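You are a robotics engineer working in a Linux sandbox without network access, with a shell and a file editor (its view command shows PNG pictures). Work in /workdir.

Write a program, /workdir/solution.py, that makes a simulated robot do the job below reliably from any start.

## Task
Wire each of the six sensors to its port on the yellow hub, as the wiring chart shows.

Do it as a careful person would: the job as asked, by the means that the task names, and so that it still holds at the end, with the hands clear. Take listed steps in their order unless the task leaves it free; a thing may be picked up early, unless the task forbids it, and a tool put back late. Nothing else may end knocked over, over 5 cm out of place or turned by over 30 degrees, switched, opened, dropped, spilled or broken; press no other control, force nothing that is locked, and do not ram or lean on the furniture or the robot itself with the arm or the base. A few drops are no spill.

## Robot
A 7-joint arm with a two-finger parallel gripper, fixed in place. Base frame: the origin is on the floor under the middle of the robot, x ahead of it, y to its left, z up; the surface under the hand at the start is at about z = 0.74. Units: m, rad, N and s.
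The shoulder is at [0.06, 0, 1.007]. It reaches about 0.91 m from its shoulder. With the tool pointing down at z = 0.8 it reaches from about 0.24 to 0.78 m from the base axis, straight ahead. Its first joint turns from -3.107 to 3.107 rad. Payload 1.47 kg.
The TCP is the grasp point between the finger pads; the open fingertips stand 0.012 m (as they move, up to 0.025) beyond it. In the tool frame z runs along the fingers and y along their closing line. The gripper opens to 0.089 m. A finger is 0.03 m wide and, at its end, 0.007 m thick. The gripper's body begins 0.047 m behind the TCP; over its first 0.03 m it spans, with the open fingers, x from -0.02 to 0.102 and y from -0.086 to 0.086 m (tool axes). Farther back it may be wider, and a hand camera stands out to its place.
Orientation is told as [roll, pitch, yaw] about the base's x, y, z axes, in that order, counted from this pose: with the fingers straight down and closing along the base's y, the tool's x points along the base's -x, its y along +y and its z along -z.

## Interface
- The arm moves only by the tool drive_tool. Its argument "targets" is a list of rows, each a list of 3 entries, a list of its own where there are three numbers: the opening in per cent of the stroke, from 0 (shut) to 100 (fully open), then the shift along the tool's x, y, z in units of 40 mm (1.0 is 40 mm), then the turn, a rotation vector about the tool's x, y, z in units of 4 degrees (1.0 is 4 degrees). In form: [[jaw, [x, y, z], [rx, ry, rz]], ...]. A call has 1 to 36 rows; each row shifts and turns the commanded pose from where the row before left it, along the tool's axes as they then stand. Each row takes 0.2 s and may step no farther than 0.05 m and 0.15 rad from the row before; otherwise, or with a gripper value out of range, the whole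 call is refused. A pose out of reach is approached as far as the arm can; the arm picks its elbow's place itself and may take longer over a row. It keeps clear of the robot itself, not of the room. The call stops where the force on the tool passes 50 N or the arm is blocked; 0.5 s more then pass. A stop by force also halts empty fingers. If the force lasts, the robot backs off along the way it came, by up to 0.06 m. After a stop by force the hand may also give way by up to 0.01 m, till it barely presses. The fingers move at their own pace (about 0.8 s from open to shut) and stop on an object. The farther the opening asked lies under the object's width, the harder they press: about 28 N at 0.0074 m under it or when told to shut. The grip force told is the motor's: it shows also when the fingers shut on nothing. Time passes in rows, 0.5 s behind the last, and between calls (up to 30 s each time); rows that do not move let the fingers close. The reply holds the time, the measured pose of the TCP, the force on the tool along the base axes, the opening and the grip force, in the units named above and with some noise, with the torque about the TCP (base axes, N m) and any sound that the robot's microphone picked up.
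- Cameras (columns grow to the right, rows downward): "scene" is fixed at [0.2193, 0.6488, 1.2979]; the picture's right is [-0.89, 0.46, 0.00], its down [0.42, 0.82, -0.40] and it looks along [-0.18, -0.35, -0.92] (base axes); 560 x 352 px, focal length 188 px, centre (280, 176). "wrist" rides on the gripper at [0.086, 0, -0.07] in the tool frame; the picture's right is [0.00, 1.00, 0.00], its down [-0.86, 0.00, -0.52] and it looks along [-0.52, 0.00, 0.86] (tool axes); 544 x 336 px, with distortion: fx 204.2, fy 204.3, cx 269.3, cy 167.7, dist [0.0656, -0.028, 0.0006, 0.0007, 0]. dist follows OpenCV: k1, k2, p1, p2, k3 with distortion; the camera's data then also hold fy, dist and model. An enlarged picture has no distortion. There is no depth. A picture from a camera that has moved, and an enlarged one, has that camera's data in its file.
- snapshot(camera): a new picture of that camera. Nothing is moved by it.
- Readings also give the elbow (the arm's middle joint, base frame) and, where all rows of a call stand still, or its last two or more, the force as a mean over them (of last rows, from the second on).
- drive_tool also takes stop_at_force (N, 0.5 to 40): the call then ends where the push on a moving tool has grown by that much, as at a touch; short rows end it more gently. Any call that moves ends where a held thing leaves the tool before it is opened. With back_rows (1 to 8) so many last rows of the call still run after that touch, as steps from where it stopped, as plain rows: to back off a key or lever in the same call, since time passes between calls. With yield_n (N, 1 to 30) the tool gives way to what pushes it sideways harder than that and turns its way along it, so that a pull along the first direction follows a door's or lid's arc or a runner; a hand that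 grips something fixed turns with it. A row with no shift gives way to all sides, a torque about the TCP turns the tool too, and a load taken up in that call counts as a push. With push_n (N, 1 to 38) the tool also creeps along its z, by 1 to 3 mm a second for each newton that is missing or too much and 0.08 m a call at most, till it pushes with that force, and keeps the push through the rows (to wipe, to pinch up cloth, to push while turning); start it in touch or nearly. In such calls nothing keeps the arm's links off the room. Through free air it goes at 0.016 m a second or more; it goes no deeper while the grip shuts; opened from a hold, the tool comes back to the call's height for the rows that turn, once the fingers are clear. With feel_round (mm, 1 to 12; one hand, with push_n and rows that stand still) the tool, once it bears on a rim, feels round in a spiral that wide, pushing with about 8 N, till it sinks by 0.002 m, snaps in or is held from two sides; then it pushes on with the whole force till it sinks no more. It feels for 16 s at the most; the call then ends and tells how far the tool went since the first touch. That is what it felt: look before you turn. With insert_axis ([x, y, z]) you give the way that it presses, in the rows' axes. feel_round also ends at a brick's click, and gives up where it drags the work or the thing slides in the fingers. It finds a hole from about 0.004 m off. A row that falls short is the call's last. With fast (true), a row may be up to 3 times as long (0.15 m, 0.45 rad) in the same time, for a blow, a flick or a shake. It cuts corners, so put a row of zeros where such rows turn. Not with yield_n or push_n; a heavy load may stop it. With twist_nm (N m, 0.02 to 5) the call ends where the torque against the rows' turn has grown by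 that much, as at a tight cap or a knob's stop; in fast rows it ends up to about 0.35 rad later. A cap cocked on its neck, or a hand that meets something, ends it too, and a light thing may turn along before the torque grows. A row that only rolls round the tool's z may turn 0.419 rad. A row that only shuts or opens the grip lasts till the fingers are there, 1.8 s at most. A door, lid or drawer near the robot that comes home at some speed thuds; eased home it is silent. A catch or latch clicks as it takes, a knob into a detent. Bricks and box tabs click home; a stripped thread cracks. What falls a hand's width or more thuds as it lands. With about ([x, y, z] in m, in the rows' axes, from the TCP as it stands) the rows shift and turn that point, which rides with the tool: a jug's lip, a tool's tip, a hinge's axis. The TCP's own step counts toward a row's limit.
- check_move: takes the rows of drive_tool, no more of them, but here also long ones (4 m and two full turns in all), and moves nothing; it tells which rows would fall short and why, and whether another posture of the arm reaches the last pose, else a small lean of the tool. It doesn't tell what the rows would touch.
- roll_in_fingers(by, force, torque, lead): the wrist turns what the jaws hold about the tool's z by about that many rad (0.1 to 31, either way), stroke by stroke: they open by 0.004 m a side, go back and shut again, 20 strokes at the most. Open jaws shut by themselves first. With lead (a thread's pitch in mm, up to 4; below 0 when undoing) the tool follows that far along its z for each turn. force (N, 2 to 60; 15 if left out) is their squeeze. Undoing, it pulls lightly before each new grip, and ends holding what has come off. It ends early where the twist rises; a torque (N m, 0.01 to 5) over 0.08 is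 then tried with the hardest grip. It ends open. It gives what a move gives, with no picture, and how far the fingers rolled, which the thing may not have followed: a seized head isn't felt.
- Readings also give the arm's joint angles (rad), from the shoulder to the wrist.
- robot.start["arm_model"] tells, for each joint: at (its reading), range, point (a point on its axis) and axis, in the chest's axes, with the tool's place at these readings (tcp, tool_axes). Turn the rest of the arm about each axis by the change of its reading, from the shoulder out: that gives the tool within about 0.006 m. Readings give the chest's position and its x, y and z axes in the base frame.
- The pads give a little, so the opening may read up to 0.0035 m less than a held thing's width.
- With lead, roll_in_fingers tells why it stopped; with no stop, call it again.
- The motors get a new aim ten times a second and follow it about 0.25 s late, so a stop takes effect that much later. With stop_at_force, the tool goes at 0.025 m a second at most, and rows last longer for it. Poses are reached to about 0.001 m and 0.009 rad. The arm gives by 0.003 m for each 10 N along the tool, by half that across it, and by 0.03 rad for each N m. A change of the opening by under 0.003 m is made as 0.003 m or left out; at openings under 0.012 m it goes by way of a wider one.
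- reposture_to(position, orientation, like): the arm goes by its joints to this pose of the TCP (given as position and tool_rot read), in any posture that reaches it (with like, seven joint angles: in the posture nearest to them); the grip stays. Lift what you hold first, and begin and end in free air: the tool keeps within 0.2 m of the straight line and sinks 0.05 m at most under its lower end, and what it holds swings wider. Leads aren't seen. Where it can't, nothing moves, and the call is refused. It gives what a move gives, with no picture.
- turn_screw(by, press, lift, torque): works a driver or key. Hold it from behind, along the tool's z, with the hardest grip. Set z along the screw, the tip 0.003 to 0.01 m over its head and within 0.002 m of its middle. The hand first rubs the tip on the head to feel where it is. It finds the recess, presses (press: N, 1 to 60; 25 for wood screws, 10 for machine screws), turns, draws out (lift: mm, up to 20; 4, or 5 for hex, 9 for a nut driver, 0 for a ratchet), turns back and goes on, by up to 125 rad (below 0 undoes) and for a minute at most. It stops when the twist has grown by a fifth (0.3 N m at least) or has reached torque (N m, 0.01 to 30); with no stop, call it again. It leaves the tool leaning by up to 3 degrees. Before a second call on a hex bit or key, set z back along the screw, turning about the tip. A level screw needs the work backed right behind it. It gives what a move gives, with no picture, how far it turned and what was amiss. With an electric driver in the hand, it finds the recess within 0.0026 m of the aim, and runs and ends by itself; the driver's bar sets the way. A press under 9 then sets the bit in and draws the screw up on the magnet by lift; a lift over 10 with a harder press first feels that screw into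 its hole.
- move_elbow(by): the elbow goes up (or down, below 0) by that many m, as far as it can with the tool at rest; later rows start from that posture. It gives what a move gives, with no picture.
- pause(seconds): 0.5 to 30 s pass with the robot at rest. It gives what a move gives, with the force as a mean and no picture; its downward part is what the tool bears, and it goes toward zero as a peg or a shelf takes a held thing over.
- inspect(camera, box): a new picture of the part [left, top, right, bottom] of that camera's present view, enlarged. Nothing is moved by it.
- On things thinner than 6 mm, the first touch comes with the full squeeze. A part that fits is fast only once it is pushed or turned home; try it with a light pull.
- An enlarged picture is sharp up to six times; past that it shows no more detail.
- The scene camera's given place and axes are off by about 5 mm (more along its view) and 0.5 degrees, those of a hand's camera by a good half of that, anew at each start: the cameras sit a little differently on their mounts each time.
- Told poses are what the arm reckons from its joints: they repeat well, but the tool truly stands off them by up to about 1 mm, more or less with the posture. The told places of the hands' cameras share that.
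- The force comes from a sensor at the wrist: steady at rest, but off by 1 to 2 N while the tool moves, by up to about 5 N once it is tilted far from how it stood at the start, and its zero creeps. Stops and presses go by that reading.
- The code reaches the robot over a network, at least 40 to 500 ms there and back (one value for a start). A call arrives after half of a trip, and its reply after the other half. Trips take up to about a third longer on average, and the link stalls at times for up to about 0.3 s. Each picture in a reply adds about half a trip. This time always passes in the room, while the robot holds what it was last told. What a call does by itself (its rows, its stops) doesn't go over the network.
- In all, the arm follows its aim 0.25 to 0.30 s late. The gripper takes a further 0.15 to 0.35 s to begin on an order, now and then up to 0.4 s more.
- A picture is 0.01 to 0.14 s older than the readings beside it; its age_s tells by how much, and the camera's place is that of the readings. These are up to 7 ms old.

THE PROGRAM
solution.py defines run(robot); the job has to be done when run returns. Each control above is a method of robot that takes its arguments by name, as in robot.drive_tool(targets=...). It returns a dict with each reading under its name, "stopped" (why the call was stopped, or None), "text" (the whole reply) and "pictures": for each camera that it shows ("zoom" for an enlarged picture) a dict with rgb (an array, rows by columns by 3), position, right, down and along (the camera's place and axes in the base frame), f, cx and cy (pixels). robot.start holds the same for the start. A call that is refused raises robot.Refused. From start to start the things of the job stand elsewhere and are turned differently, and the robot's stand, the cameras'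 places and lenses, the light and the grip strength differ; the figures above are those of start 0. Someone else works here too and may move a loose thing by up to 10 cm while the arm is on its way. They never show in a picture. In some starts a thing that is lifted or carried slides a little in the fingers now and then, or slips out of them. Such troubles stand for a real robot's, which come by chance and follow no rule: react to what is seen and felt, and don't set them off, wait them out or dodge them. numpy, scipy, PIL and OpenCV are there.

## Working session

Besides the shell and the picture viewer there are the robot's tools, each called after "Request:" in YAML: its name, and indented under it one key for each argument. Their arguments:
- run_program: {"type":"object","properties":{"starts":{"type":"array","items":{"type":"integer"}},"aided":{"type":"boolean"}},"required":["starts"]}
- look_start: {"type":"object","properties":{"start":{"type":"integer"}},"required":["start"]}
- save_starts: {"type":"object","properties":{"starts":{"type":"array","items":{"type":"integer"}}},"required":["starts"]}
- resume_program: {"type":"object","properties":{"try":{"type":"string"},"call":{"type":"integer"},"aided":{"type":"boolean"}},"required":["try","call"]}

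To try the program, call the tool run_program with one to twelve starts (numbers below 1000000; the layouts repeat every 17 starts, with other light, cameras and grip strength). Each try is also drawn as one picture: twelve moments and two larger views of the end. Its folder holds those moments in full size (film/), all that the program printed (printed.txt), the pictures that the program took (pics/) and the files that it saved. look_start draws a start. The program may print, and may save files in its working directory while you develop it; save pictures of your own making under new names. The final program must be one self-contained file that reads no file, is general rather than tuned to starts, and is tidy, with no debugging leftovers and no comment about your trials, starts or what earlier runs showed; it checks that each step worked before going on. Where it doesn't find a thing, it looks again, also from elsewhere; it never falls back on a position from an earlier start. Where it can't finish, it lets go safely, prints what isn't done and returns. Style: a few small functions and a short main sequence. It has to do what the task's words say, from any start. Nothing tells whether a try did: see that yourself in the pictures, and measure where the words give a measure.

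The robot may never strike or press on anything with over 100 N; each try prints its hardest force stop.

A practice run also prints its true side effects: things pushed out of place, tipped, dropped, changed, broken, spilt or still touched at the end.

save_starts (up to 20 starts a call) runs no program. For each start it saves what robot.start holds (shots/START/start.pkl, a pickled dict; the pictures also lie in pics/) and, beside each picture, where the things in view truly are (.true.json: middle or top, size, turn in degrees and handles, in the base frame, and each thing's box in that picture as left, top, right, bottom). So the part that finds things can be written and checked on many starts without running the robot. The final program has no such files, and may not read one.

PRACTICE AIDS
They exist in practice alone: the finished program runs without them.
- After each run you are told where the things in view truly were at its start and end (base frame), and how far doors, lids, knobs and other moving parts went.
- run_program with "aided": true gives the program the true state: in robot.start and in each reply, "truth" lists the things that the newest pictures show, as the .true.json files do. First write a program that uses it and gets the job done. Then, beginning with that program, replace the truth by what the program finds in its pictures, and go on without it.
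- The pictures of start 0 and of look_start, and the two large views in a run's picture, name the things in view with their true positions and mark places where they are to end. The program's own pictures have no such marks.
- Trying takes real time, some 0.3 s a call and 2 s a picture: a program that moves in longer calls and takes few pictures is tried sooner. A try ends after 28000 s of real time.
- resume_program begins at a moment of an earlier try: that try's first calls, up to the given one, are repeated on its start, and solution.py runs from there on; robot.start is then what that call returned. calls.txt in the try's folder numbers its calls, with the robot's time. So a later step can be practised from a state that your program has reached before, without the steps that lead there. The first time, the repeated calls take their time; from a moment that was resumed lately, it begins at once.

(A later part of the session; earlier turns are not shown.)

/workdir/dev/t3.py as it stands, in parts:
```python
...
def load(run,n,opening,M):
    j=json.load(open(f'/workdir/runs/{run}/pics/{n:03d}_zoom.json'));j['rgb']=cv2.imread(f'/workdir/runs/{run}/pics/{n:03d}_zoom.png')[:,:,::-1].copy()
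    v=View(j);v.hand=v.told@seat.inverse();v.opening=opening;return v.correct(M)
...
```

```bash
cd /workdir && cat > dev/steps.py <<'EOF'
import sys,re
for r in sys.argv[1:]:
    L=open('/workdir/runs/%s/log.txt'%r).read().split('== call')[1:];print('####',r)
    for b in L:
        l=b.split('\n');h=l[0].split()
        st=re.search(r' step (\w+) \((.*?)\) (\S+)',b);tk=re.search(r' take (\w+) (.*?) cost (\S+) at (\[.*?\])',b);sb=re.search(r'SETBACK (\d+) (.*?) at (\[.*?\]) F (\[.*?\]) open (\S+)',b)
        ph=[w for w in ('down','land','roll','push','press','ran') if re.search(r'\n +%s '%w,b)]
        s='%s s%d '%(h[0],len(eval(re.search(r'seated (\[.*?\])',b).group(1))))
        if st: s+='%s(%s) %s '%(st.group(1),st.group(2).replace(' ',''),st.group(3))
        if tk: s+='%s %s %s '%(tk.group(1),tk.group(2).replace('plug ','').replace('roll ','r'),tk.group(4).replace(' ',''))
        if 'UNSEATED' in b: s+=re.search('UNSEATED.*',b).group(0)
        if sb: s+='XX %s %s after %s %s o%s'%(sb.group(1),sb.group(2).replace('the ',''),ph[-1] if ph else '-',sb.group(3).replace(' ',''),sb.group(5))
        print(s)
EOF
python3 dev/steps.py 027_start17 027_start18 027_start19 027_start20 027_start21 027_start22
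```

```text
#### 027_start17
38 s0 plug_in(3,7) 2.2 red w8 r0.01 [99,-123,56] 
90 s1 plug_in(7,3) 0.8 red w8 r1.79 [-115,216,30] 
172 s2 plug_in(2,10) 1.5 green w8 r-0.80 [151,-93,42] 
227 s3 plug_in(10,2) 0.6 green w8 r1.77 [-113,-56,24] 
304 s4 plug_in(1,6) 1.4 purple w14 r0.00 [75,-277,52] XX 342 cord caught after press [3,55,81] o13.7
396 s4 plug_in(1,6) -1.2 purple w14 r0.00 [-4,58,89] XX 420 cord caught after press [-8,58,90] o14.1
478 s4 plug_in(1,6) -0.6 purple w8 r1.65 [-169,156,32] 
533 s5 bring_over(6,1) 3.3 purple cord 48 [-79,113,59] 
565 s5 plug_in(6,1) 0.9 purple w8 r1.55 [-201,213,29] 
651 s6 plug_in(4,11) 2.8 yellow w8 r1.72 [-20,366,26] 
705 s7 plug_in(11,4) 2.1 yellow w8 r1.59 [-111,-158,27] 
791 s8 lay_out() 7.6 black cord 12 [53,-102,48] 
852 s8 lay_plug() 4.1 black w42 r-1.59 [-227,-159,23] 
918 s8 plug_in(0,8) 4.2 black w8 r-1.32 [-197,-12,33] 
969 s9 bring_over(8,0) 5.1 black cord 38 [-127,113,30] 
1005 s9 bring_over(8,0) 3.1 purple cord 60 [-48,242,94] XX 1012 cord caught after down [-47,241,107] o3.0
1070 s9 straighten(8,0) 2.8 black w14 r-1.60 [-112,62,25] UNSEATED {6}
1108 s8 plug_in(8,0) 0.6 black w8 r1.59 [-156,-165,24] XX 1137 plug has turned in fingers after press [-24,155,119] o7.6
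1196 s8 plug_in(8,0) 1.6 black w8 r1.64 [-143,-147,25] 
1271 s9 straighten(6,1) 1.6 purple w14 r-1.69 [-3,242,74] 
1304 s9 plug_in(6,1) 0.9 purple w8 r1.55 [-143,313,28] 
1381 s10 lay_out() 8.2 white cord 18 [68,385,72] 
1441 s10 
#### 027_start18
39 s0 plug_in(3,7) 1.3 yellow w8 r1.63 [53,372,25] 
94 s1 plug_in(7,3) 1.7 yellow w8 r1.83 [-149,49,35] XX 108 plug is not well in hand after push [-24,201,119] o0.0
163 s1 straighten(7,3) 1.5 yellow w14 r-2.53 [59,182,79] XX 170 cord caught after down [61,183,79] o13.7
222 s1 plug_in(2,10) 1.4 purple w8 r1.76 [126,-368,28] XX 239 plug has turned in fingers after push [-8,16,156] o7.9
298 s1 plug_in(1,6) 1.3 purple w8 r1.52 [-158,-43,34] 
345 s2 bring_over(6,1) 3.0 purple cord 48 [-123,91,29] 
380 s2 straighten(6,1) 2.6 purple w8 r1.72 [-216,189,28] XX 389 cord caught after down [-150,275,59] o7.9
445 s2 straighten(6,1) 2.1 purple w42 r1.55 [-182,199,24] XX 455 cord caught after down [-149,266,58] o42.5
515 s2 straighten(6,1) 3.3 purple w42 r1.86 [-171,201,25] XX 526 cord caught after down [-145,269,59] o42.5
583 s2 straighten(7,3) 2.8 yellow w14 r0.67 [57,190,81] XX 590 cord caught after down [55,186,82] o13.9
650 s2 plug_in(7,3) 1.5 yellow w8 r0.66 [20,191,91] XX 657 thing slipped out after down [23,193,99] o4.3
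716 s2 bring_over(7,3) 2.6 yellow cord 44 [19,146,187] XX 720 cord is not where it was after - [19,145,246] o16.1
772 s2 bring_over(7,3) 2.9 yellow cord 58 [21,147,77] XX 779 cord caught after down [30,175,175] o3.1
841 s2 bring_over(7,3) 3.2 yellow cord 48 [55,112,88] XX 848 cord caught after down [36,139,191] o3.6
910 s2 bring_over(7,3) 3.3 yellow cord 52 [32,187,124] XX 918 cord caught after down [34,184,139] o3.6
974 s2 bring_over(7,3) 3.6 yellow cord 48 [47,166,116] XX 981 cord caught after down [41,162,164] o3.6
1037 s2 straighten(6,1) 3.6 purple w42 r1.73 [-158,184,25] UNSEATED {1}XX 1047 cord caught after down [-140,271,59] o42.5
1108 s1 bring_over(7,3) 4.2 yellow cord 42 [65,144,121] XX 1115 cord caught after down [34,131,183] o3.1
1170 s1 bring_over(7,3) 4.4 yellow cord 46 [50,159,144] XX 1177 cord caught after down [49,160,178] o3.6
1233 s1 plug_in(7,3) 5.1 yellow w8 r0.83 [23,187,91] XX 1241 cord caught after down [23,187,92] o7.9
1299 s1 bring_over(7,3) 4.3 yellow cord 52 [12,177,109] XX 1306 cord caught after down [15,177,154] o3.1
1365 s1 plug_in(7,3) 3.8 yellow w8 r0.57 [25,183,90] XX 1372 cord caught after down [24,183,91] o7.9
1427 s1 
#### 027_start19
42 s0 plug_in(3,7) 1.6 white w8 r0.96 [120,171,28] 
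103 s1 straighten(7,3) 2.0 white w14 r-1.02 [-91,90,30] 
145 s1 plug_in(7,3) 0.9 white w8 r-0.87 [-167,177,45] XX 159 plug has turned in fingers after push [-27,205,114] o7.9
221 s1 plug_in(7,3) 1.5 white w8 r1.56 [-114,218,33] 
301 s2 plug_in(2,10) 1.4 black w8 r-0.02 [100,76,55] XX 308 cord caught after down [54,26,392] o7.9
363 s2 lay_plug() 3.5 purple w14 r1.53 [58,-343,27] XX 372 cord caught after land [-190,26,44] o13.5
434 s2 lay_plug() 0.3 purple w14 r1.71 [-189,18,24] 
504 s2 lay_plug() 0.6 purple w14 r1.57 [-141,-262,25] 
570 s2 plug_in(2,10) -1.4 purple w8 r1.46 [-183,-8,25] 
628 s3 straighten(10,2) 1.5 purple w14 r1.70 [-103,-53,24] 
669 s3 plug_in(10,2) 0.6 purple w8 r-1.64 [-169,-203,34] 
751 s4 lay_out() 4.5 red cord 20 [21,-159,118] XX 755 cord is not where it was after - [21,-160,179] o16.5
806 s4 lay_out() 4.5 red cord 12 [43,-154,67] 
870 s4 lay_plug() 0.4 red w14 r1.68 [-148,146,28] 
949 s4 plug_in(1,6) -0.2 red w8 r1.03 [-160,21,36] 
1005 s5 straighten(6,1) 1.7 red w14 r1.29 [-94,96,25] XX 1010 fingers met something after - [-93,95,37] o26.1
1078 s5 straighten(6,1) 2.8 red w14 r1.17 [-96,97,26] XX 1087 cord caught after down [-124,237,59] o13.9
1157 s5 plug_in(6,1) 1.0 red w8 r1.61 [-111,138,27] 
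1246 s6 lay_plug() 5.8 green w8 r0.89 [47,109,51] 
1322 s6 plug_in(4,11) -1.1 yellow w8 r1.22 [-158,310,43] 
1380 s7 straighten(11,4) 1.5 yellow w14 r1.71 [-159,-235,24] 
1422 s7 plug_in(11,4) 0.3 yellow w8 r1.60 [-157,-330,25] 
1504 s8 
#### 027_start20
39 s0 plug_in(2,10) -1.6 yellow w8 r1.57 [4,376,27] 
96 s1 plug_in(10,2) 2.1 yellow w8 r1.49 [-111,-177,27] 
174 s2 lay_out() 1.6 black cord 36 [18,99,163] XX 178 cord is not where it was after - [17,100,222] o16.1
229 s2 plug_in(4,11) 1.8 green w8 r0.69 [138,-82,31] 
283 s3 straighten(11,4) 4.1 green w8 r-1.71 [-106,-139,29] UNSEATED {10}XX 292 thing slipped out after down [-113,-184,61] o3.1
350 s2 bring_over(10,2) 2.5 yellow cord 50 [-107,-167,50] 
387 s2 plug_in(10,2) 0.6 yellow w8 r1.58 [-201,198,36] 
468 s3 plug_in(11,4) 0.3 green w8 r1.60 [-110,-17,29] 
550 s4 lay_out() 2.8 black cord 36 [21,102,159] XX 554 cord is not where it was after - [21,101,219] o16.1
604 s4 lay_out() 2.5 black cord 30 [-5,93,152] 
670 s4 plug_in(3,7) -1.3 black w8 r0.84 [-195,126,30] 
723 s5 plug_in(7,3) 0.6 black w8 r1.68 [-104,67,33] 
803 s6 plug_in(1,6) 1.4 white w14 r-0.00 [74,123,51] XX 849 plug did not click in after press [0,57,104] o13.5
906 s6 plug_in(1,6) -1.1 white w8 r-0.51 [-208,155,47] 
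961 s7 straighten(6,1) 2.2 white w42 r1.57 [-117,219,25] XX 969 cord caught after down [-136,282,60] o42.9
1039 s7 straighten(6,1) 2.3 white w42 r1.45 [-200,223,23] XX 1047 cord caught after down [-145,292,60] o27.3
1117 s7 straighten(6,1) 2.5 white w42 r1.64 [-115,308,25] XX 1125 cord caught after down [-135,293,60] o42.4
1195 s7 straighten(6,1) 4.7 white w8 r0.86 [-107,247,32] UNSEATED {1}XX 1204 cord caught after down [-129,278,60] o8.3
1274 s6 plug_in(1,6) -0.9 white w14 r-0.00 [0,57,88] XX 1297 cord caught after press [0,56,88] o14.0
1367 s6 lay_plug() 2.5 white w14 r-0.00 [-2,55,91] 
1443 s6 plug_in(1,6) -0.7 white w8 r-1.60 [-117,-69,30] 
1503 s7 bring_over(6,1) 4.7 white cord 30 [-6,88,232] XX 1507 cord is not where it was after - [-5,88,293] o16.1
1573 s7 
#### 027_start21
38 s0 plug_in(3,7) 1.4 purple w8 r-0.15 [96,-274,57] 
86 s1 plug_in(7,3) 0.7 purple w8 r1.57 [-129,135,37] 
160 s2 plug_in(2,10) -0.8 red w14 r0.00 [75,-123,51] XX 183 cord caught after press [-2,18,92] o13.6
237 s2 plug_in(2,10) -1.2 red w8 r1.21 [-230,-40,29] 
298 s3 plug_in(10,2) 1.5 red w8 r1.00 [-142,-163,38] XX 312 plug is not well in hand after push [-32,-221,138] o8.0
368 s3 straighten(10,2) 1.7 red w8 r0.84 [-139,-168,37] 
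410 s3 plug_in(10,2) 0.8 red w8 r1.60 [-184,-243,26] 
490 s4 lay_out() 4.4 green cord 12 [54,29,52] 
549 s4 lay_plug() 0.8 green w14 r-1.16 [-197,-254,25] XX 555 fingers did not close on thing after - [-195,-256,28] o0.0
612 s4 plug_in(1,6) -0.9 green w8 r1.57 [-191,-211,36] 
662 s5 bring_over(6,1) 2.7 green cord 44 [-16,133,74] 
694 s5 straighten(6,1) 1.7 green w14 r-2.50 [-138,239,36] 
730 s5 bring_over(6,1) 3.2 green cord 38 [-116,204,25] 
772 s5 plug_in(6,1) 0.5 black w8 r1.49 [122,18,25] XX 790 plug has turned in fingers after push [-23,262,117] o7.7
849 s5 bring_over(6,1) 5.6 green cord 38 [-130,186,120] 
882 s5 bring_over(6,1) 3.6 green cord 56 [-133,141,33] 
917 s5 plug_in(6,1) 0.4 green w8 r-1.63 [-211,261,26] 
995 s6 plug_in(4,11) 2.2 black w8 r1.71 [118,32,28] 
1047 s7 straighten(11,4) 2.0 black w42 r1.60 [-117,-211,24] XX 1057 cord caught after down [-135,-283,58] o42.3
1114 s7 plug_in(11,4) 2.5 black w8 r1.58 [-141,-213,35] XX 1162 plug has turned in fingers after press [-46,-248,92] o8.0
1219 s7 bring_over(11,4) 4.1 black cord 62 [-108,-197,37] XX 1226 cord caught after down [-94,-190,71] o2.4
1285 s7 straighten(11,4) 5.0 black w8 r1.44 [-117,-215,36] 
1327 s7 
#### 027_start22
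50 s0 plug_in(4,11) 0.6 purple w8 r1.45 [101,-323,27] XX 62 fingers did not close on thing after - [60,-309,90] o0.0
130 s0 lay_out() 1.1 black cord 56 [6,-40,74] 
201 s0 plug_in(3,7) -1.5 black w8 r1.53 [-165,188,27] XX 216 plug did not turn after roll [29,-17,108] o0.0
272 s0 plug_in(2,10) -0.3 yellow w8 r1.58 [166,354,30] 
327 s1 plug_in(10,2) 1.6 yellow w8 r0.74 [-166,-97,48] 
406 s2 plug_in(4,11) 0.4 purple w8 r1.39 [101,-322,27] 
457 s3 bring_over(11,4) 2.7 purple cord 52 [-130,-250,39] 
491 s3 plug_in(11,4) 0.8 purple w8 r1.21 [-157,-255,27] 
576 s4 plug_in(3,7) -0.2 black w8 r-0.88 [-133,58,29] XX 605 plug has turned in fingers after press [-14,-14,121] o7.9
662 s4 lay_plug() 0.1 black w14 r-1.64 [-156,148,26] 
735 s4 plug_in(3,7) 1.4 green w8 r-0.01 [100,-23,55] XX 742 cord caught after down [10,-45,388] o7.9
798 s4 plug_in(3,7) 0.9 green w8 r-1.49 [10,-101,74] 
852 s5 plug_in(7,3) 1.5 green w8 r1.35 [-104,115,37] 
928 s6 plug_in(1,6) 1.8 white w8 r1.59 [164,168,28] 
980 s7 bring_over(6,1) inf XX 980 nothing is seen that can be taken after - [-48,330,190] o88.8
1034 s7 bring_over(6,1) 4.0 white cord 32 [-11,80,230] XX 1038 cord is not where it was after - [-11,80,289] o16.1
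1095 s7 bring_over(6,1) 3.1 white cord 44 [-72,83,81] 
1127 s7 plug_in(6,1) 0.3 white w8 r1.59 [-196,175,26] 
1204 s8 plug_in(0,8) 7.3 red w8 r1.23 [46,-201,46] XX 1217 plug did not turn after roll [27,-36,108] o0.0
1271 s8 lay_plug() 6.0 red w14 r0.72 [-135,137,26] 
1335 s8 plug_in(0,8) 2.4 red w8 r1.67 [-170,265,25] XX 1392 cord caught after press [-19,94,90] o7.6
1451 s8 plug_in(0,8) 3.6 red w8 r-1.00 [-142,245,37] 
1515 s9 
```

```bash
cd /workdir && for r in 17 18 19 20 21 22; do echo "# $r"; grep -h "press\| take" runs/027_start$r/log.txt | awk '/take/{t=$4} /press/{print t,$0}' | cut -c1-120; done | awk '{ if ($3=="True") n++; if ($3!="True" || n%4==0) print }'
```

```text
# 17
w8   press True -0.8:0 4.3:1 6.5:7 8.3:11 8.8:18 15.9:14 15.8:3
w14   press False -0.3:0 4.5:3 6.8:7 8.8:13 9.4:18 10.8:24 12.6:24 12.4:6
w14   press False 1.3:0 4.9:2 6.5:8 8.8:12 9.8:20 12.1:23 13.0:28 13.0:5
w14   press False -0.1:0 3.3:4 5.7:8 7.9:12 8.6:18 9.4:23 11.1:24 10.7:7
w8   press True 0.1:0 4.2:2 6.2:7 8.0:13 13.4:12 13.5:2
w8   press False 0.3:0 5.0:-0 5.4:8 5.5:15 8.9:18 14.1:18 16.0:23 16.5:4
# 18
w8   press True -0.5:0 4.1:3 5.3:9 7.2:13 12.6:13 12.4:1
# 19
w8   press True 0.3:0 4.8:2 6.7:9 8.2:13 9.5:21 15.2:21 15.1:-0
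w8   press True 0.4:0 3.8:2 6.0:6 8.3:12 12.8:14 12.6:1
# 20
w8   press True 0.6:0 4.9:1 5.0:8 5.5:16 7.4:21 16.4:15 16.3:2
w8   press True -0.3:0 2.4:4 4.9:7 6.1:12 11.4:13 11.4:3
w14   press False 0.6:0 3.6:5 5.8:9 7.6:14 8.0:19 9.0:24 8.7:3
w14   press False 1.4:0 4.5:4 4.5:12 4.9:18 8.2:18 8.4:24 9.1:29 8.7:6
w14   press False 0.4:0 4.6:2 4.5:11 4.5:20 5.3:24 6.7:3
w14   press False -0.5:0 3.1:4 5.2:9 7.5:13 8.3:20 10.2:25 10.3:2
# 21
w8   press True 0.5:0 4.5:1 6.3:5 8.3:10 9.5:14 13.6:15 13.8:3
w14   press False -0.5:0 3.7:2 5.6:8 7.3:12 7.8:17 8.3:22 8.6:27 8.5:8
w8   press True -0.1:0 4.3:2 6.4:6 8.0:11 8.6:15 14.7:14 14.7:5
w8   press False -7.0:0 -4.4:-0 -1.4:0 1.9:-0 4.1:3 4.1:5 4.2:6 4.2:9 4.6:12 5.1:5
w8   press False 5.3:0 6.1:1 7.1:1 7.2:3 7.7:2 8.5:4 10.4:8 12.4:10 14.4:14 14.5:4
# 22
w8   press True 1.0:0 4.0:3 6.1:7 7.8:13 13.0:14 13.3:1
w8   press False 0.2:0 3.7:3 4.7:11 6.8:17 7.6:23 8.5:31 8.4:3
w8   press True 0.4:0 4.5:0 7.0:6 8.7:10 9.9:16 18.4:12 18.4:2
w8   press False -0.2:0 4.4:3 6.0:9 7.8:13 9.4:19 12.1:24 14.3:29 13.6:2
w8   press False -0.4:0 3.7:3 5.5:9 7.5:13 8.2:21 9.0:26 9.0:2
w8   press False -0.4:0 3.6:2 3.9:11 3.7:20 8.6:19 11.4:21 13.2:28 12.8:3
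w8   press False 0.9:0 4.4:2 4.7:11 5.5:16 8.7:20 10.3:25 12.5:-0
```

```bash
cd /workdir && awk '/== call 304/,/== call 478/' runs/027_start17/log.txt | cut -c1-200; awk '/== call 160/,/== call 237/' runs/027_start21/log.txt | cut -c1-200
```

```text
== call 304 t=479 real 645 seated [2, 3, 7, 10] views 32 plugs 12 p2:0.86 g2:0.80 r2:0.72 b2:0.75 y2:0.70 w2:0.47
 step plug_in (1, 6) 1.4
 take purple plug w14 roll 0.00 cost 0.0 at [75, -277, 52] z [ 0.04  0.01 -1.  ]
  down 310 F [ 0.5 -0.2 -0.3] open 14.1 depth [11.3 10.9]
 land 312 [-180, 340, 0] -> [1, 56, 150]
 push 314 socket 1 heading -0.15
  held 316 found 0.85 tip moved [1.1 0.2 0.2] roll -0.00 pitch 0.07 x -0.3 depth [10.8 10. ] open 14.1
  held 318 found 0.78 tip moved [-0.1 -0.1  0. ] roll 0.00 pitch 0.06 x -0.2 depth [10.8 10.1] open 14.1
  press False -0.3:0 4.5:3 6.8:7 8.8:13 9.4:18 10.8:24 12.6:24 12.4:6
  held 329 found 0.61 tip moved [ 2.7 -0.1 -3.6] roll 0.00 pitch 0.16 x -1.0 depth [13.2 11.3] open 14.1
  held 331 found 0.84 tip moved [-2.6 -0.  -0.1] roll 0.00 pitch 0.09 x -1.2 depth [14.1 13. ] open 14.1
  held 333 found 0.77 tip moved [ 0.1 -0.  -0.1] roll 0.00 pitch 0.10 x -1.4 depth [14.2 13. ] open 14.1
  press False 1.3:0 4.9:2 6.5:8 8.8:12 9.8:20 12.1:23 13.0:28 13.0:5
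   call 342 stopped in row 1: the force on the tool  [] [ 0.  -0.8  0.9] open 0.0137
 SETBACK 342 the cord caught at [3, 55, 81] F [ 0.  -0.8  0.9] open 13.7
   call 345 stopped in row 1: the force on the tool  [] [-0.8 -1.6  3.3] open 0.0137
   call 346 stopped in row 1: the force on the tool  [] [-0.1 -0.5  0.3] open 0.0137
== call 396 t=632 real 804 seated [2, 3, 7, 10] views 32 plugs 12 g2:0.81 p2:0.78 r2:0.69 y2:0.71 b2:0.73 w2:0.46
 step plug_in (1, 6) -1.2
 take purple plug w14 roll 0.00 cost 0.2 at [-4, 58, 89] z [-0.13  0.01 -0.99]
  down 402 F [-1.3  2.2  0. ] open 14.1 depth [11.6 11.1]
 land 405 [-180, 340, 0] -> [-7, 56, 150]
 push 407 socket 1 heading -0.15
  held 409 found 0.78 tip moved [ 0.3  0.1 -0.2] roll 0.01 pitch 0.06 x 7.1 depth [11.6 10.9] open 14.1
  held 411 found 0.80 tip moved [-0.   0.   0.3] roll 0.01 pitch 0.07 x 6.9 depth [11.3 10.4] open 14.1
  press False -0.1:0 3.3:4 5.7:8 7.9:12 8.6:18 9.4:23 11.1:24 10.7:7
   call 420 stopped in row 1: the force on the tool  [] [-0.8 -2.   3.7] open 0.0141
 SETBACK 420 the cord caught at [-8, 58, 90] F [-0.8 -2.   3.7] open 14.1
== call 478 t=760 real 998 seated [2, 3, 7, 10] views 32 plugs 12 p2:0.83 g2:0.81 r2:0.72 b2:0.74 y2:0.71 w2:0.50
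== call 160 t=284 real 302 seated [3, 7] views 32 plugs 12 y2:0.79 p2:0.77 b2:0.78 r2:0.79 g2:0.76 w2:0.62
 step plug_in (2, 10) -0.8
 take red plug w14 roll 0.00 cost 0.0 at [75, -123, 51] z [ 0.02 -0.01 -1.  ]
  down 166 F [ 0.  -0.1  0.7] open 13.9 depth [11.5 11.4]
 land 168 [-180, -260, 0] -> [1, 17, 150]
 push 170 socket 2 heading 0.15
  held 172 found 0.55 tip moved [1.2 0.6 0.7] roll -0.04 pitch 0.04 x -0.4 depth [10.6 10.1] open 13.9
  held 174 found 0.68 tip moved [-0.5 -0.3 -0.2] roll -0.03 pitch 0.02 x -0.4 depth [11.  10.7] open 13.9
  press False -0.5:0 3.7:2 5.6:8 7.3:12 7.8:17 8.3:22 8.6:27 8.5:8
   call 183 stopped in row 1: the force on the tool  [] [ 1.7 -0.1  3.2] open 0.0136
 SETBACK 183 the cord caught at [-2, 18, 92] F [ 1.7 -0.1  3.2] open 13.6
   call 187 stopped in row 1: the force on the tool  [] [-0.2  0.   0.6] open 0.0136
== call 237 t=430 real 512 seated [3, 7] views 32 plugs 12 r2:0.86 y2:0.80 p2:0.78 b2:0.79 g2:0.76 w2:0.59
```

```bash
cd /workdir && for d in runs/0{1,2}*_start*; do [ -f $d/log.txt ] && python3 dev/steps.py $(basename $d) 2>/dev/null | grep -A1 "plug_in.*w14" | sed "s/^/$(basename $d) /" | grep -v -- '--$' | cut -c1-130; done | grep -v "^027" | head -40; awk '/== call 803/,/== call 906/' runs/027_start20/log.txt | cut -c1-200
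```

```text
026_start0 369 s4 plug_in(1,6) 0.4 purple w14 r-0.00 [80,-282,52] 
026_start0 415 s5 
026_start11 178 s0 plug_in(3,7) -0.2 black w14 r-0.25 [-159,68,36] XX 206 plug is not seen in hand after push [6,-24,113] o14.1
026_start11 265 s0 lay_plug() 0.1 black w14 r-0.27 [-154,60,28] 
026_start4 39 s0 plug_in(3,7) 0.9 red w14 r0.00 [75,-123,51] 
026_start4 94 s1 plug_in(7,3) 1.4 red w8 r1.65 [-134,216,27] XX 105 plug did not turn after roll [37,206,102] o0.0
026_start9 37 s0 plug_in(3,7) 1.1 black w14 r0.00 [75,77,52] 
026_start9 87 s1 bring_over(7,3) 2.7 black cord 52 [-111,141,43] 
== call 803 t=1231 real 1522 seated [2, 3, 4, 7, 10, 11] views 32 plugs 12 p2:0.88 g2:0.81 r2:0.82 w2:0.70 b2:0.58 y2:0.56
 step plug_in (1, 6) 1.4
 take white plug w14 roll -0.00 cost 0.0 at [74, 123, 51] z [ 0.05  0.01 -1.  ]
  down 809 F [ 0.2  0.5 -0.2] open 14.0 depth [11.9 11.4]
 land 811 [-180, 340, 0] -> [0, 56, 150]
 push 813 socket 1 heading -0.15
  held 815 found 0.82 tip moved [2.1 0.3 0.3] roll 0.01 pitch 0.10 x 0.2 depth [10.9  9.7] open 14.0
  held 817 found 0.79 tip moved [-0.3  0.1 -0.2] roll 0.00 pitch 0.10 x -0.1 depth [11.2  9.9] open 14.0
  press False 0.6:0 3.6:5 5.8:9 7.6:14 8.0:19 9.0:24 8.7:3
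  held 827 found 0.69 tip moved [-3.   0.6 -0.1] roll -0.01 pitch 0.02 x -0.2 depth [12.1 11.8] open 14.0
  held 829 found 0.77 tip moved [-0.6 -0.6  0. ] roll 0.01 pitch 0.01 x -0.4 depth [12.1 12. ] open 14.0
  press False 1.4:0 4.5:4 4.5:12 4.9:18 8.2:18 8.4:24 9.1:29 8.7:6
  held 840 found 0.80 tip moved [ 0.5  0.  -1. ] roll 0.00 pitch 0.03 x -0.5 depth [13.  12.7] open 13.5
  held 842 found 0.77 tip moved [-0.2  0.2 -0. ] roll 0.00 pitch 0.02 x -0.5 depth [13.1 12.9] open 13.5
  press False 0.4:0 4.6:2 4.5:11 4.5:20 5.3:24 6.7:3
 SETBACK 849 the plug did not click in at [0, 57, 104] F [ 0.   0.8 -0.8] open 13.5
   call 853 stopped in row 1: the force on the tool  [] [-0.2  0.7 -0.5] open 0.0135
== call 906 t=1397 real 1758 seated [2, 3, 4, 7, 10, 11] views 32 plugs 12 p2:0.87 w2:0.83 g2:0.81 r2:0.83 b2:0.57 y2:0.53
```

```bash
cd /workdir && cat mont.py; ls runs/027_start20 | grep "d08[0-4]"; ls runs/027_start17 | grep "d03[0-4]"; ls runs/027_start17 | grep -v "^d\|^s"; sed -n '320,342p' runs/027_start17/calls.txt | cut -c1-220
```

```text
import sys,cv2,numpy as np
def mont(files,out,cols=3,scale=1.0,labels=None):
    ims=[cv2.imread(f) if isinstance(f,str) else f for f in files]
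    h=max(i.shape[0] for i in ims);w=max(i.shape[1] for i in ims)
    res=[]
    for k,i in enumerate(ims):
        c=np.zeros((h,w,3),np.uint8);c[:i.shape[0],:i.shape[1]]=i
        if scale!=1: c=cv2.resize(c,None,fx=scale,fy=scale,interpolation=cv2.INTER_CUBIC if scale>1 else cv2.INTER_AREA)
        lab=labels[k] if labels else (files[k].split('/')[-1][:-4] if isinstance(files[k],str) else str(k))
        cv2.putText(c,lab,(3,14),0,0.45,(0,255,255),1)
        res.append(c)
    while len(res)%cols: res.append(res[0]*0)
    cv2.imwrite(out,np.vstack([np.hstack(res[i:i+cols]) for i in range(0,len(res),cols)]))
if __name__=='__main__':
    mont(sys.argv[4:],sys.argv[1],int(sys.argv[2]),float(sys.argv[3]))
d0809_take.jpg
d0811_hang.jpg
d0815_held.jpg
d0817_held.jpg
d0827_held.jpg
d0829_held.jpg
d0840_held.jpg
d0842_held.jpg
d0849_last.jpg
d0310_take.jpg
d0312_hang.jpg
d0316_held.jpg
d0318_held.jpg
d0329_held.jpg
d0331_held.jpg
d0333_held.jpg
d0342_last.jpg
d0343_fail.jpg
d0344_fail.jpg
calls.txt
film
film.png
log.txt
pics
printed.txt
320 570.5 s drive_tool
321 571.7 s drive_tool
322 572.9 s drive_tool
323 574.1 s drive_tool
324 575.2 s drive_tool
325 576.4 s drive_tool
326 577.2 s drive_tool
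327 578.7 s drive_tool
328 579.7 s drive_tool
329 579.7 s inspect
330 581.8 s drive_tool
331 581.8 s inspect
332 583.0 s drive_tool
333 583.0 s inspect
334 584.2 s drive_tool
335 585.4 s drive_tool
336 586.6 s drive_tool
337 587.8 s drive_tool
338 589.0 s drive_tool
339 590.1 s drive_tool
340 591.3 s drive_tool
341 592.1 s drive_tool
342 593.2 s drive_tool
```

```bash
cd /workdir && awk '/== call 961/,/== call 1039/' runs/027_start20/log.txt | cut -c1-200;  awk '/== call 1195/,/== call 1274/' runs/027_start20/log.txt | cut -c1-200; ls runs/027_start20/ | grep "d09[6-9]\|d12[0-1]"; cd runs; python3 ../mont.py ../v/m.png 3 0.8 027_start20/sk0961.png 027_start20/d0971_fail.jpg 027_start20/sk1039.png 027_start20/sk1195.png 027_start20/d1206_fail.jpg 027_start20/sk1274.png 027_start18/sk0380.png 027_start18/d0391_fail.jpg 027_start18/sk0445.png; python3 -c "
import cv2;im=cv2.imread('../v/m.png');print(im.shape)"
```

```text
== call 961 t=1516 real 1923 seated [1, 2, 3, 4, 7, 10, 11] views 14 plugs 10 g2:0.65 p2:0.56 b2:0.57 y2:0.45 w2:0.39
 step straighten (6, 1) 2.2
 take white plug w42 roll 1.57 cost 0.7 at [-117, 219, 25] z [ 0.  0. -1.]
  down 968 F [-2.2  1.3  5.6] open 42.9 depth [5.4 2.5]
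   call 969 stopped in row 28: the force on the tool [] [ 2.   0.1 -1.2] open 0.0429
 SETBACK 969 the cord caught at [-136, 282, 60] F [ 2.   0.1 -1.2] open 42.9
== call 1039 t=1609 real 2042 seated [1, 2, 3, 4, 7, 10, 11] views 32 plugs 12 p2:0.85 r2:0.83 g2:0.81 w2:0.64 b2:0.56 y2:0.56
== call 1195 t=1794 real 2242 seated [1, 2, 3, 4, 7, 10, 11] views 32 plugs 12 p2:0.86 g2:0.82 r2:0.82 b2:0.57 y2:0.53 w2:0.48
 step straighten (6, 1) 4.7
 take white plug w8 roll 0.86 cost 2.4 at [-107, 247, 32] z [ 0.09  0.26 -0.96]
  down 1203 F [-0.2 -0.5  2.3] open 8.3 depth [5.  0.3]
   call 1204 stopped in row 14: the force on the tool [] [ 2.   0.  -0.3] open 0.0083
 SETBACK 1204 the cord caught at [-129, 278, 60] F [ 2.   0.  -0.3] open 8.3
 UNSEATED {1}
== call 1274 t=1880 real 2345 seated [2, 3, 4, 7, 10, 11] views 32 plugs 12 p2:0.85 g2:0.82 r2:0.83 b2:0.57 y2:0.58 w2:0.46
d0968_take.jpg
d0969_last.jpg
d0970_fail.jpg
d0971_fail.jpg
d1203_take.jpg
d1204_last.jpg
d1205_fail.jpg
d1206_fail.jpg
(1392, 2304, 3)
```

View /workdir/v/m.png

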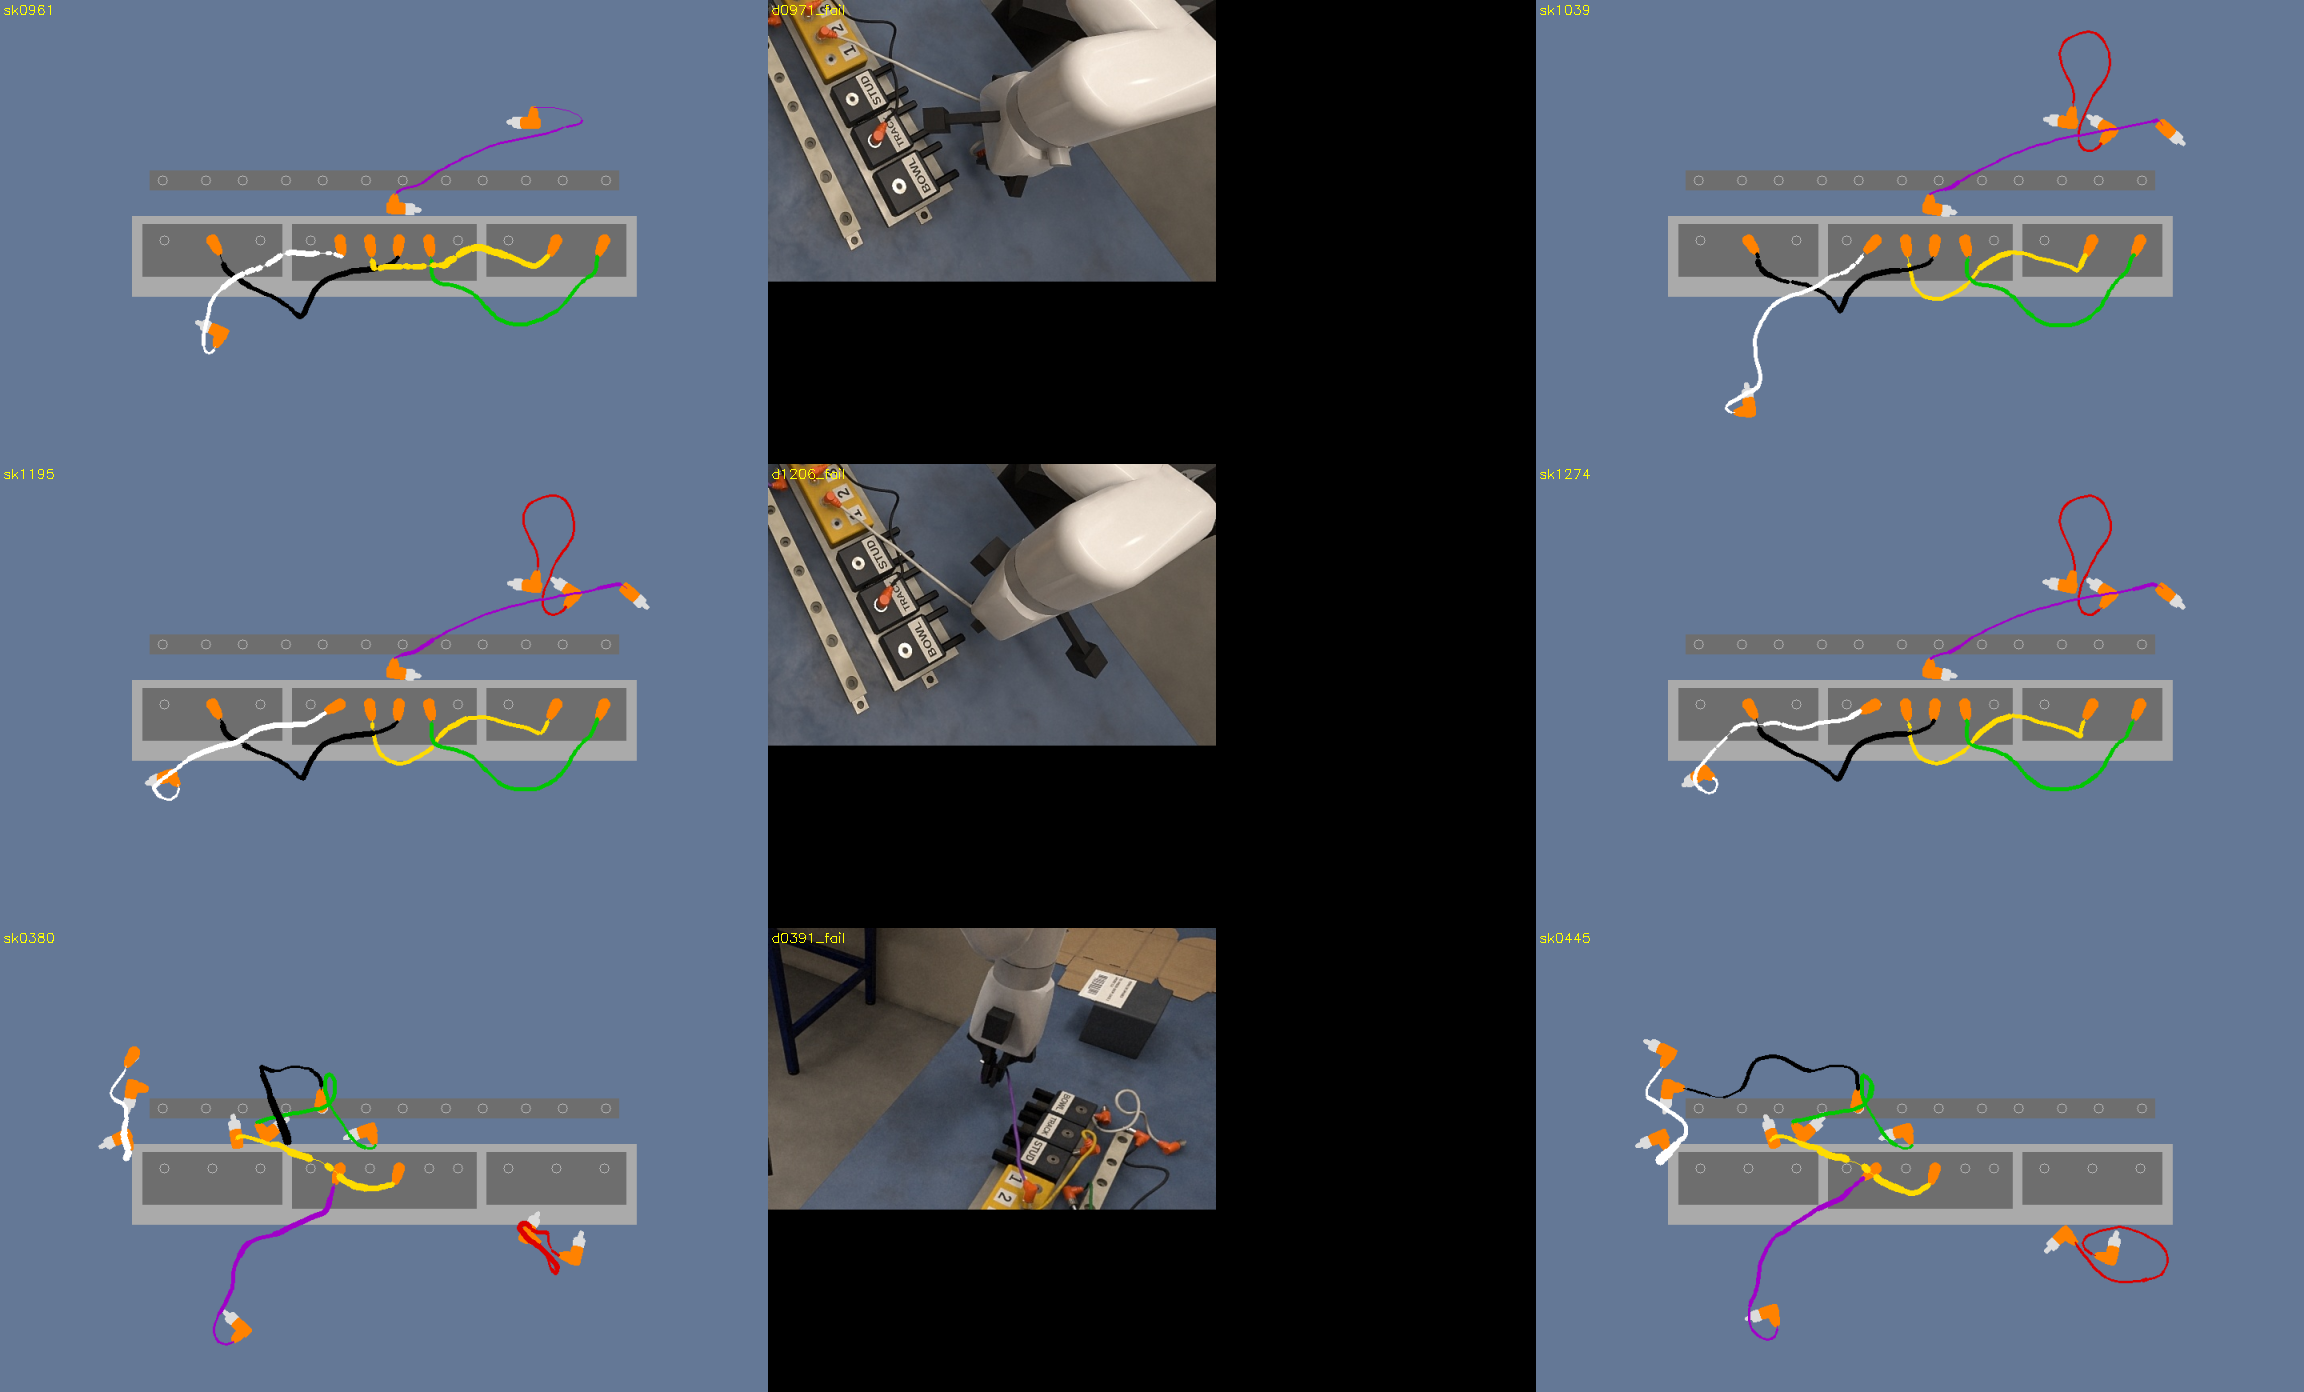

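```bash
cd /workdir && python3 -c "
import pickle;d=pickle.load(open('runs/027_start17/st0038.pkl','rb'));print(d['start']['arm_model']['range'])"; cd runs; for a in 17,1108,1196 18,94,163 18,222,298 19,145,221 21,298,368 21,772,849 21,1114,1219 22,576,662 22,201,272 22,1204,1271; do IFS=, read r s e <<< "$a"; echo "# $r"; awk "/== call $s /,/== call $e /" 027_start$r/log.txt | grep -v "== call\| step\|land" | sed 's/tip moved/d/' | cut -c1-135; done
```

```text
[[-3.05433, 3.05433], [-2.02458, 2.05949], [-3.05433, 3.05433], [-0.05236, 3.15905], [-3.05433, 3.05433], [-1.65806, 3.10669], [-3.05433, 3.05433]]
# 17
 take black plug w8 roll 1.59 cost 0.6 at [-156, -165, 24] z [ 0.    0.04 -1.  ]
  down 1116 F [1.8 0.6 2.8] open 8.0 depth [4.9 1.9]
  held 1118 found 0.79 d [-0.7 -0.5 -5.4] roll 1.68 pitch 0.30 x 24.2 depth [5.5 1.8] open 8.0
 roll 1118 wall [20, 141] roll 1.68
 push 1122 socket 8 heading 0.00
  held 1124 found 0.77 d [-6.6 -0.6  5. ] roll 0.02 pitch 0.08 x 25.6 depth [3.4 2.4] open 8.0
  held 1126 found 0.81 d [-0.4  0.1 -0.3] roll 0.01 pitch 0.07 x 25.5 depth [3.8 3. ] open 8.0
  press False 0.3:0 5.0:-0 5.4:8 5.5:15 8.9:18 14.1:18 16.0:23 16.5:4
  held 1137 found 0.43 d [ 20.1  -3.7 -19.6] roll 0.26 pitch 0.73 x 22.1 depth [ 6.3 -2.4] open 7.6
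 SETBACK 1137 the plug has turned in the fingers at [-24, 155, 119] F [-0.1 -0.2 -1. ] open 7.6
   call 1141 stopped in row 1: the force on the tool  [] [ 0.3 -0.3 -0.4] open 0.0076
# 18
 take yellow plug w8 roll 1.83 cost 1.1 at [-149, 49, 35] z [-0.34 -0.   -0.94]
  down 100 F [ 0.2 -0.1  0.9] open 7.9 depth [5.3 9.7]
  held 102 found 0.70 d [ 0.6  1.4 -5.7] roll 1.88 pitch -0.13 x 25.9 depth [3.1 4.6] open 7.9
 roll 102 wall [20, 201] roll 1.88
   call 105 stopped in row 1: the force on the tool  [] [0.1 0.3 4.1] open 0.0000
 push 106 socket 7 heading 0.45
  held 108 found 0.36 d [ 18.3  17.9 -16.1] roll -0.59 pitch 0.44 x 23.5 depth [ 2.4 -3. ] open 0.0
 SETBACK 108 the plug is not well in the hand at [-24, 201, 119] F [ 0.3 -0.1  0.5] open 0.0
# 18
 take purple plug w8 roll 1.76 cost 0.7 at [126, -368, 28] z [ 0.26 -0.27 -0.93]
  down 231 F [-1.1 -0.1  3.5] open 7.9 depth [9.2 5.3]
  held 235 found 0.47 d [ 1.7 -1.   5.5] roll 0.87 pitch 0.83 x 20.0 depth [11.6  1.6] open 7.9
 roll 235 wall [20, 40] roll 0.87
 push 239 socket 2 heading 1.05
 SETBACK 239 the plug has turned in the fingers at [-8, 16, 156] F [ 0.5 -0.3  0.1] open 7.9
   call 243 stopped in row 1: the force on the tool  [] [ 0.9 -0.1 -0.1] open 0.0077
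# 19
 take white plug w8 roll -0.87 cost 0.5 at [-167, 177, 45] z [ 0.3  -0.   -0.95]
  down 151 F [-0.3  0.2 -0.1] open 7.9 depth [6.1 8.2]
  held 153 found 0.75 d [0.2 2.3 0.1] roll -0.91 pitch -0.22 x 23.6 depth [3.7 6.4] open 7.9
 roll 153 wall [20, 141] roll -0.91
 push 157 socket 7 heading 0.45
  held 159 found 0.58 d [-20.4  -8.3  -8. ] roll 0.10 pitch -0.78 x 21.9 depth [ 2.8 12.1] open 7.9
 SETBACK 159 the plug has turned in the fingers at [-27, 205, 114] F [ 0.   0.3 -0.4] open 7.9
   call 163 stopped in row 1: the force on the tool  [] [-0.9  0.   0.6] open 0.0079
   call 166  ['heard: thud'] [ 0.   0.2 -0.4] open 0.0888
# 21
 take red plug w8 roll 1.00 cost 0.3 at [-142, -163, 38] z [-0.03 -0.03 -1.  ]
  down 304 F [0.3 0.  0.1] open 8.0 depth [7.7 7.6]
  held 306 found 0.71 d [ 0.6  0.8 -0. ] roll 1.07 pitch -0.00 x 24.5 depth [8. 8.] open 8.0
 roll 306 wall [20, -141] roll 1.07
 push 310 socket 10 heading -0.45
  held 312 found 0.31 d [ 15.8  11.1 -16. ] roll -0.48 pitch 0.48 x 22.1 depth [-13.  -18.7] open 8.0
 SETBACK 312 the plug is not well in the hand at [-32, -221, 138] F [ 0.1  0.1 -0.3] open 8.0
# 21
 take black plug w8 roll 1.49 cost 0.5 at [122, 18, 25] z [ 0.13 -0.02 -0.99]
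  down 782 F [1.2 1.2 3.7] open 8.0 depth [4.4 5.4]
  held 784 found 0.79 d [-0.1  0.  -0.4] roll 1.58 pitch -0.12 x 22.4 depth [3.8 5.2] open 8.0
 roll 784 wall [20, 141] roll 1.58
 push 788 socket 6 heading 0.45
  held 790 found 0.55 d [-25.6  11.8  -5.5] roll -0.28 pitch -0.80 x 20.0 depth [-2.2  7.4] open 7.7
 SETBACK 790 the plug has turned in the fingers at [-23, 262, 117] F [0.1 0.1 0.3] open 7.7
   call 794 stopped in row 1: the force on the tool  [] [0.4 0.  1.1] open 0.0077
# 21
 take black plug w8 roll 1.58 cost 0.9 at [-141, -213, 35] z [ 0.16  0.34 -0.92]
  down 1124 F [ 0.  -0.6  1.1] open 8.0 depth [ 8.7 10.3]
  held 1126 found 0.57 d [-0.4  4.8  9.2] roll 1.06 pitch 0.25 x 24.0 depth [9.5 6.5] open 8.0
 roll 1126 wall [20, -261] roll 1.06
 push 1130 socket 11 heading -0.45
  held 1132 found 0.78 d [ 1.4 -1.2  0.6] roll 0.05 pitch 0.29 x 24.4 depth [6.9 3.5] open 8.0
  held 1134 found 0.80 d [ 0.5  0.4 -0.1] roll 0.04 pitch 0.30 x 24.6 depth [6.9 3.4] open 8.0
  press False -7.0:0 -4.4:-0 -1.4:0 1.9:-0 4.1:3 4.1:5 4.2:6 4.2:9 4.6:12 5.1:5
  held 1147 found 0.73 d [ 3.8 -1.8 -3.4] roll 0.07 pitch 0.41 x 24.5 depth [7.9 2.9] open 8.0
  held 1149 found 0.72 d [ 0.5 -0.1 -0.5] roll 0.07 pitch 0.41 x 24.9 depth [8.2 3.3] open 8.0
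  press False 5.3:0 6.1:1 7.1:1 7.2:3 7.7:2 8.5:4 10.4:8 12.4:10 14.4:14 14.5:4
  held 1162 found 0.64 d [  9.   -3.9 -13.2] roll 0.21 pitch 0.73 x 23.1 depth [10.4  1.6] open 8.0
 SETBACK 1162 the plug has turned in the fingers at [-46, -248, 92] F [2.4 0.6 4.6] open 8.0
   call 1166 stopped in row 1: the force on the tool  [] [1.  0.2 1.4] open 0.0080
# 22
 take black plug w8 roll -0.88 cost 0.6 at [-133, 58, 29] z [ 0.12  0.17 -0.98]
   call 581 stopped in row 3: the force on the tool  [] [-0.4  0.   0.2] open 0.0221
  down 583 F [0.9 0.4 2. ] open 8.4 depth [10.3  5.4]
  held 587 found 0.73 d [ 5.2 -4.   5.2] roll -0.74 pitch 0.54 x 24.9 depth [ 6.1 -0.4] open 7.9
 roll 587 wall [20, 20] roll -0.74
 push 591 socket 3 heading -0.45
  held 593 found 0.80 d [-0.3  0.7  0. ] roll -0.04 pitch 0.52 x 25.8 depth [6.6 0.4] open 7.9
  held 595 found 0.80 d [ 0.1  0.4 -0.6] roll -0.05 pitch 0.52 x 25.7 depth [7.1 0.8] open 7.9
  press False 0.2:0 3.7:3 4.7:11 6.8:17 7.6:23 8.5:31 8.4:3
  held 605 found 0.48 d [  5.4  -2.2 -10. ] roll 0.17 pitch 0.75 x 22.8 depth [ 8.4 -0.6] open 7.9
 SETBACK 605 the plug has turned in the fingers at [-14, -14, 121] F [-0.2  0.3 -0.4] open 7.9
   call 609 stopped in row 1: the force on the tool  [] [-0.5  0.2 -0.2] open 0.0079
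# 22
 take black plug w8 roll 1.53 cost 0.4 at [-165, 188, 27] z [-0.08 -0.09 -0.99]
   call 206 stopped in row 3: the force on the tool  [] [-0.8  0.9  2.1] open 0.0211
  down 209 F [0.4 2.4 4.7] open 8.4 depth [4.8 2.6]
  held 213 found 0.77 d [ 1.   0.9 -3.5] roll 1.69 pitch 0.26 x 23.4 depth [3.7 0.6] open 7.9
 roll 213 wall [20, 0] roll 1.69
   call 215 stopped in row 9: the held thing left th [] [-0.4  0.5 -0.1] open 0.0000
 SETBACK 216 the plug did not turn at [29, -17, 108] F [-0.2  0.4  0. ] open 0.0
# 22
 take red plug w8 roll 1.23 cost 1.4 at [46, -201, 46] z [ 0.29 -0.25 -0.92]
  down 1210 F [-1.1 -0.5 -0.1] open 7.9 depth [4.5 0.9]
  held 1214 found 0.79 d [1.  1.5 5.8] roll 1.06 pitch 0.32 x 23.4 depth [ 3.7 -0.2] open 7.9
 roll 1214 wall [20, -20] roll 1.06
   call 1216 stopped in row 9: the held thing left th [] [-1.  -0.9 -0.1] open 0.0000
 SETBACK 1217 the plug did not turn at [27, -36, 108] F [-1.1 -0.8 -0.1] open 0.0
```

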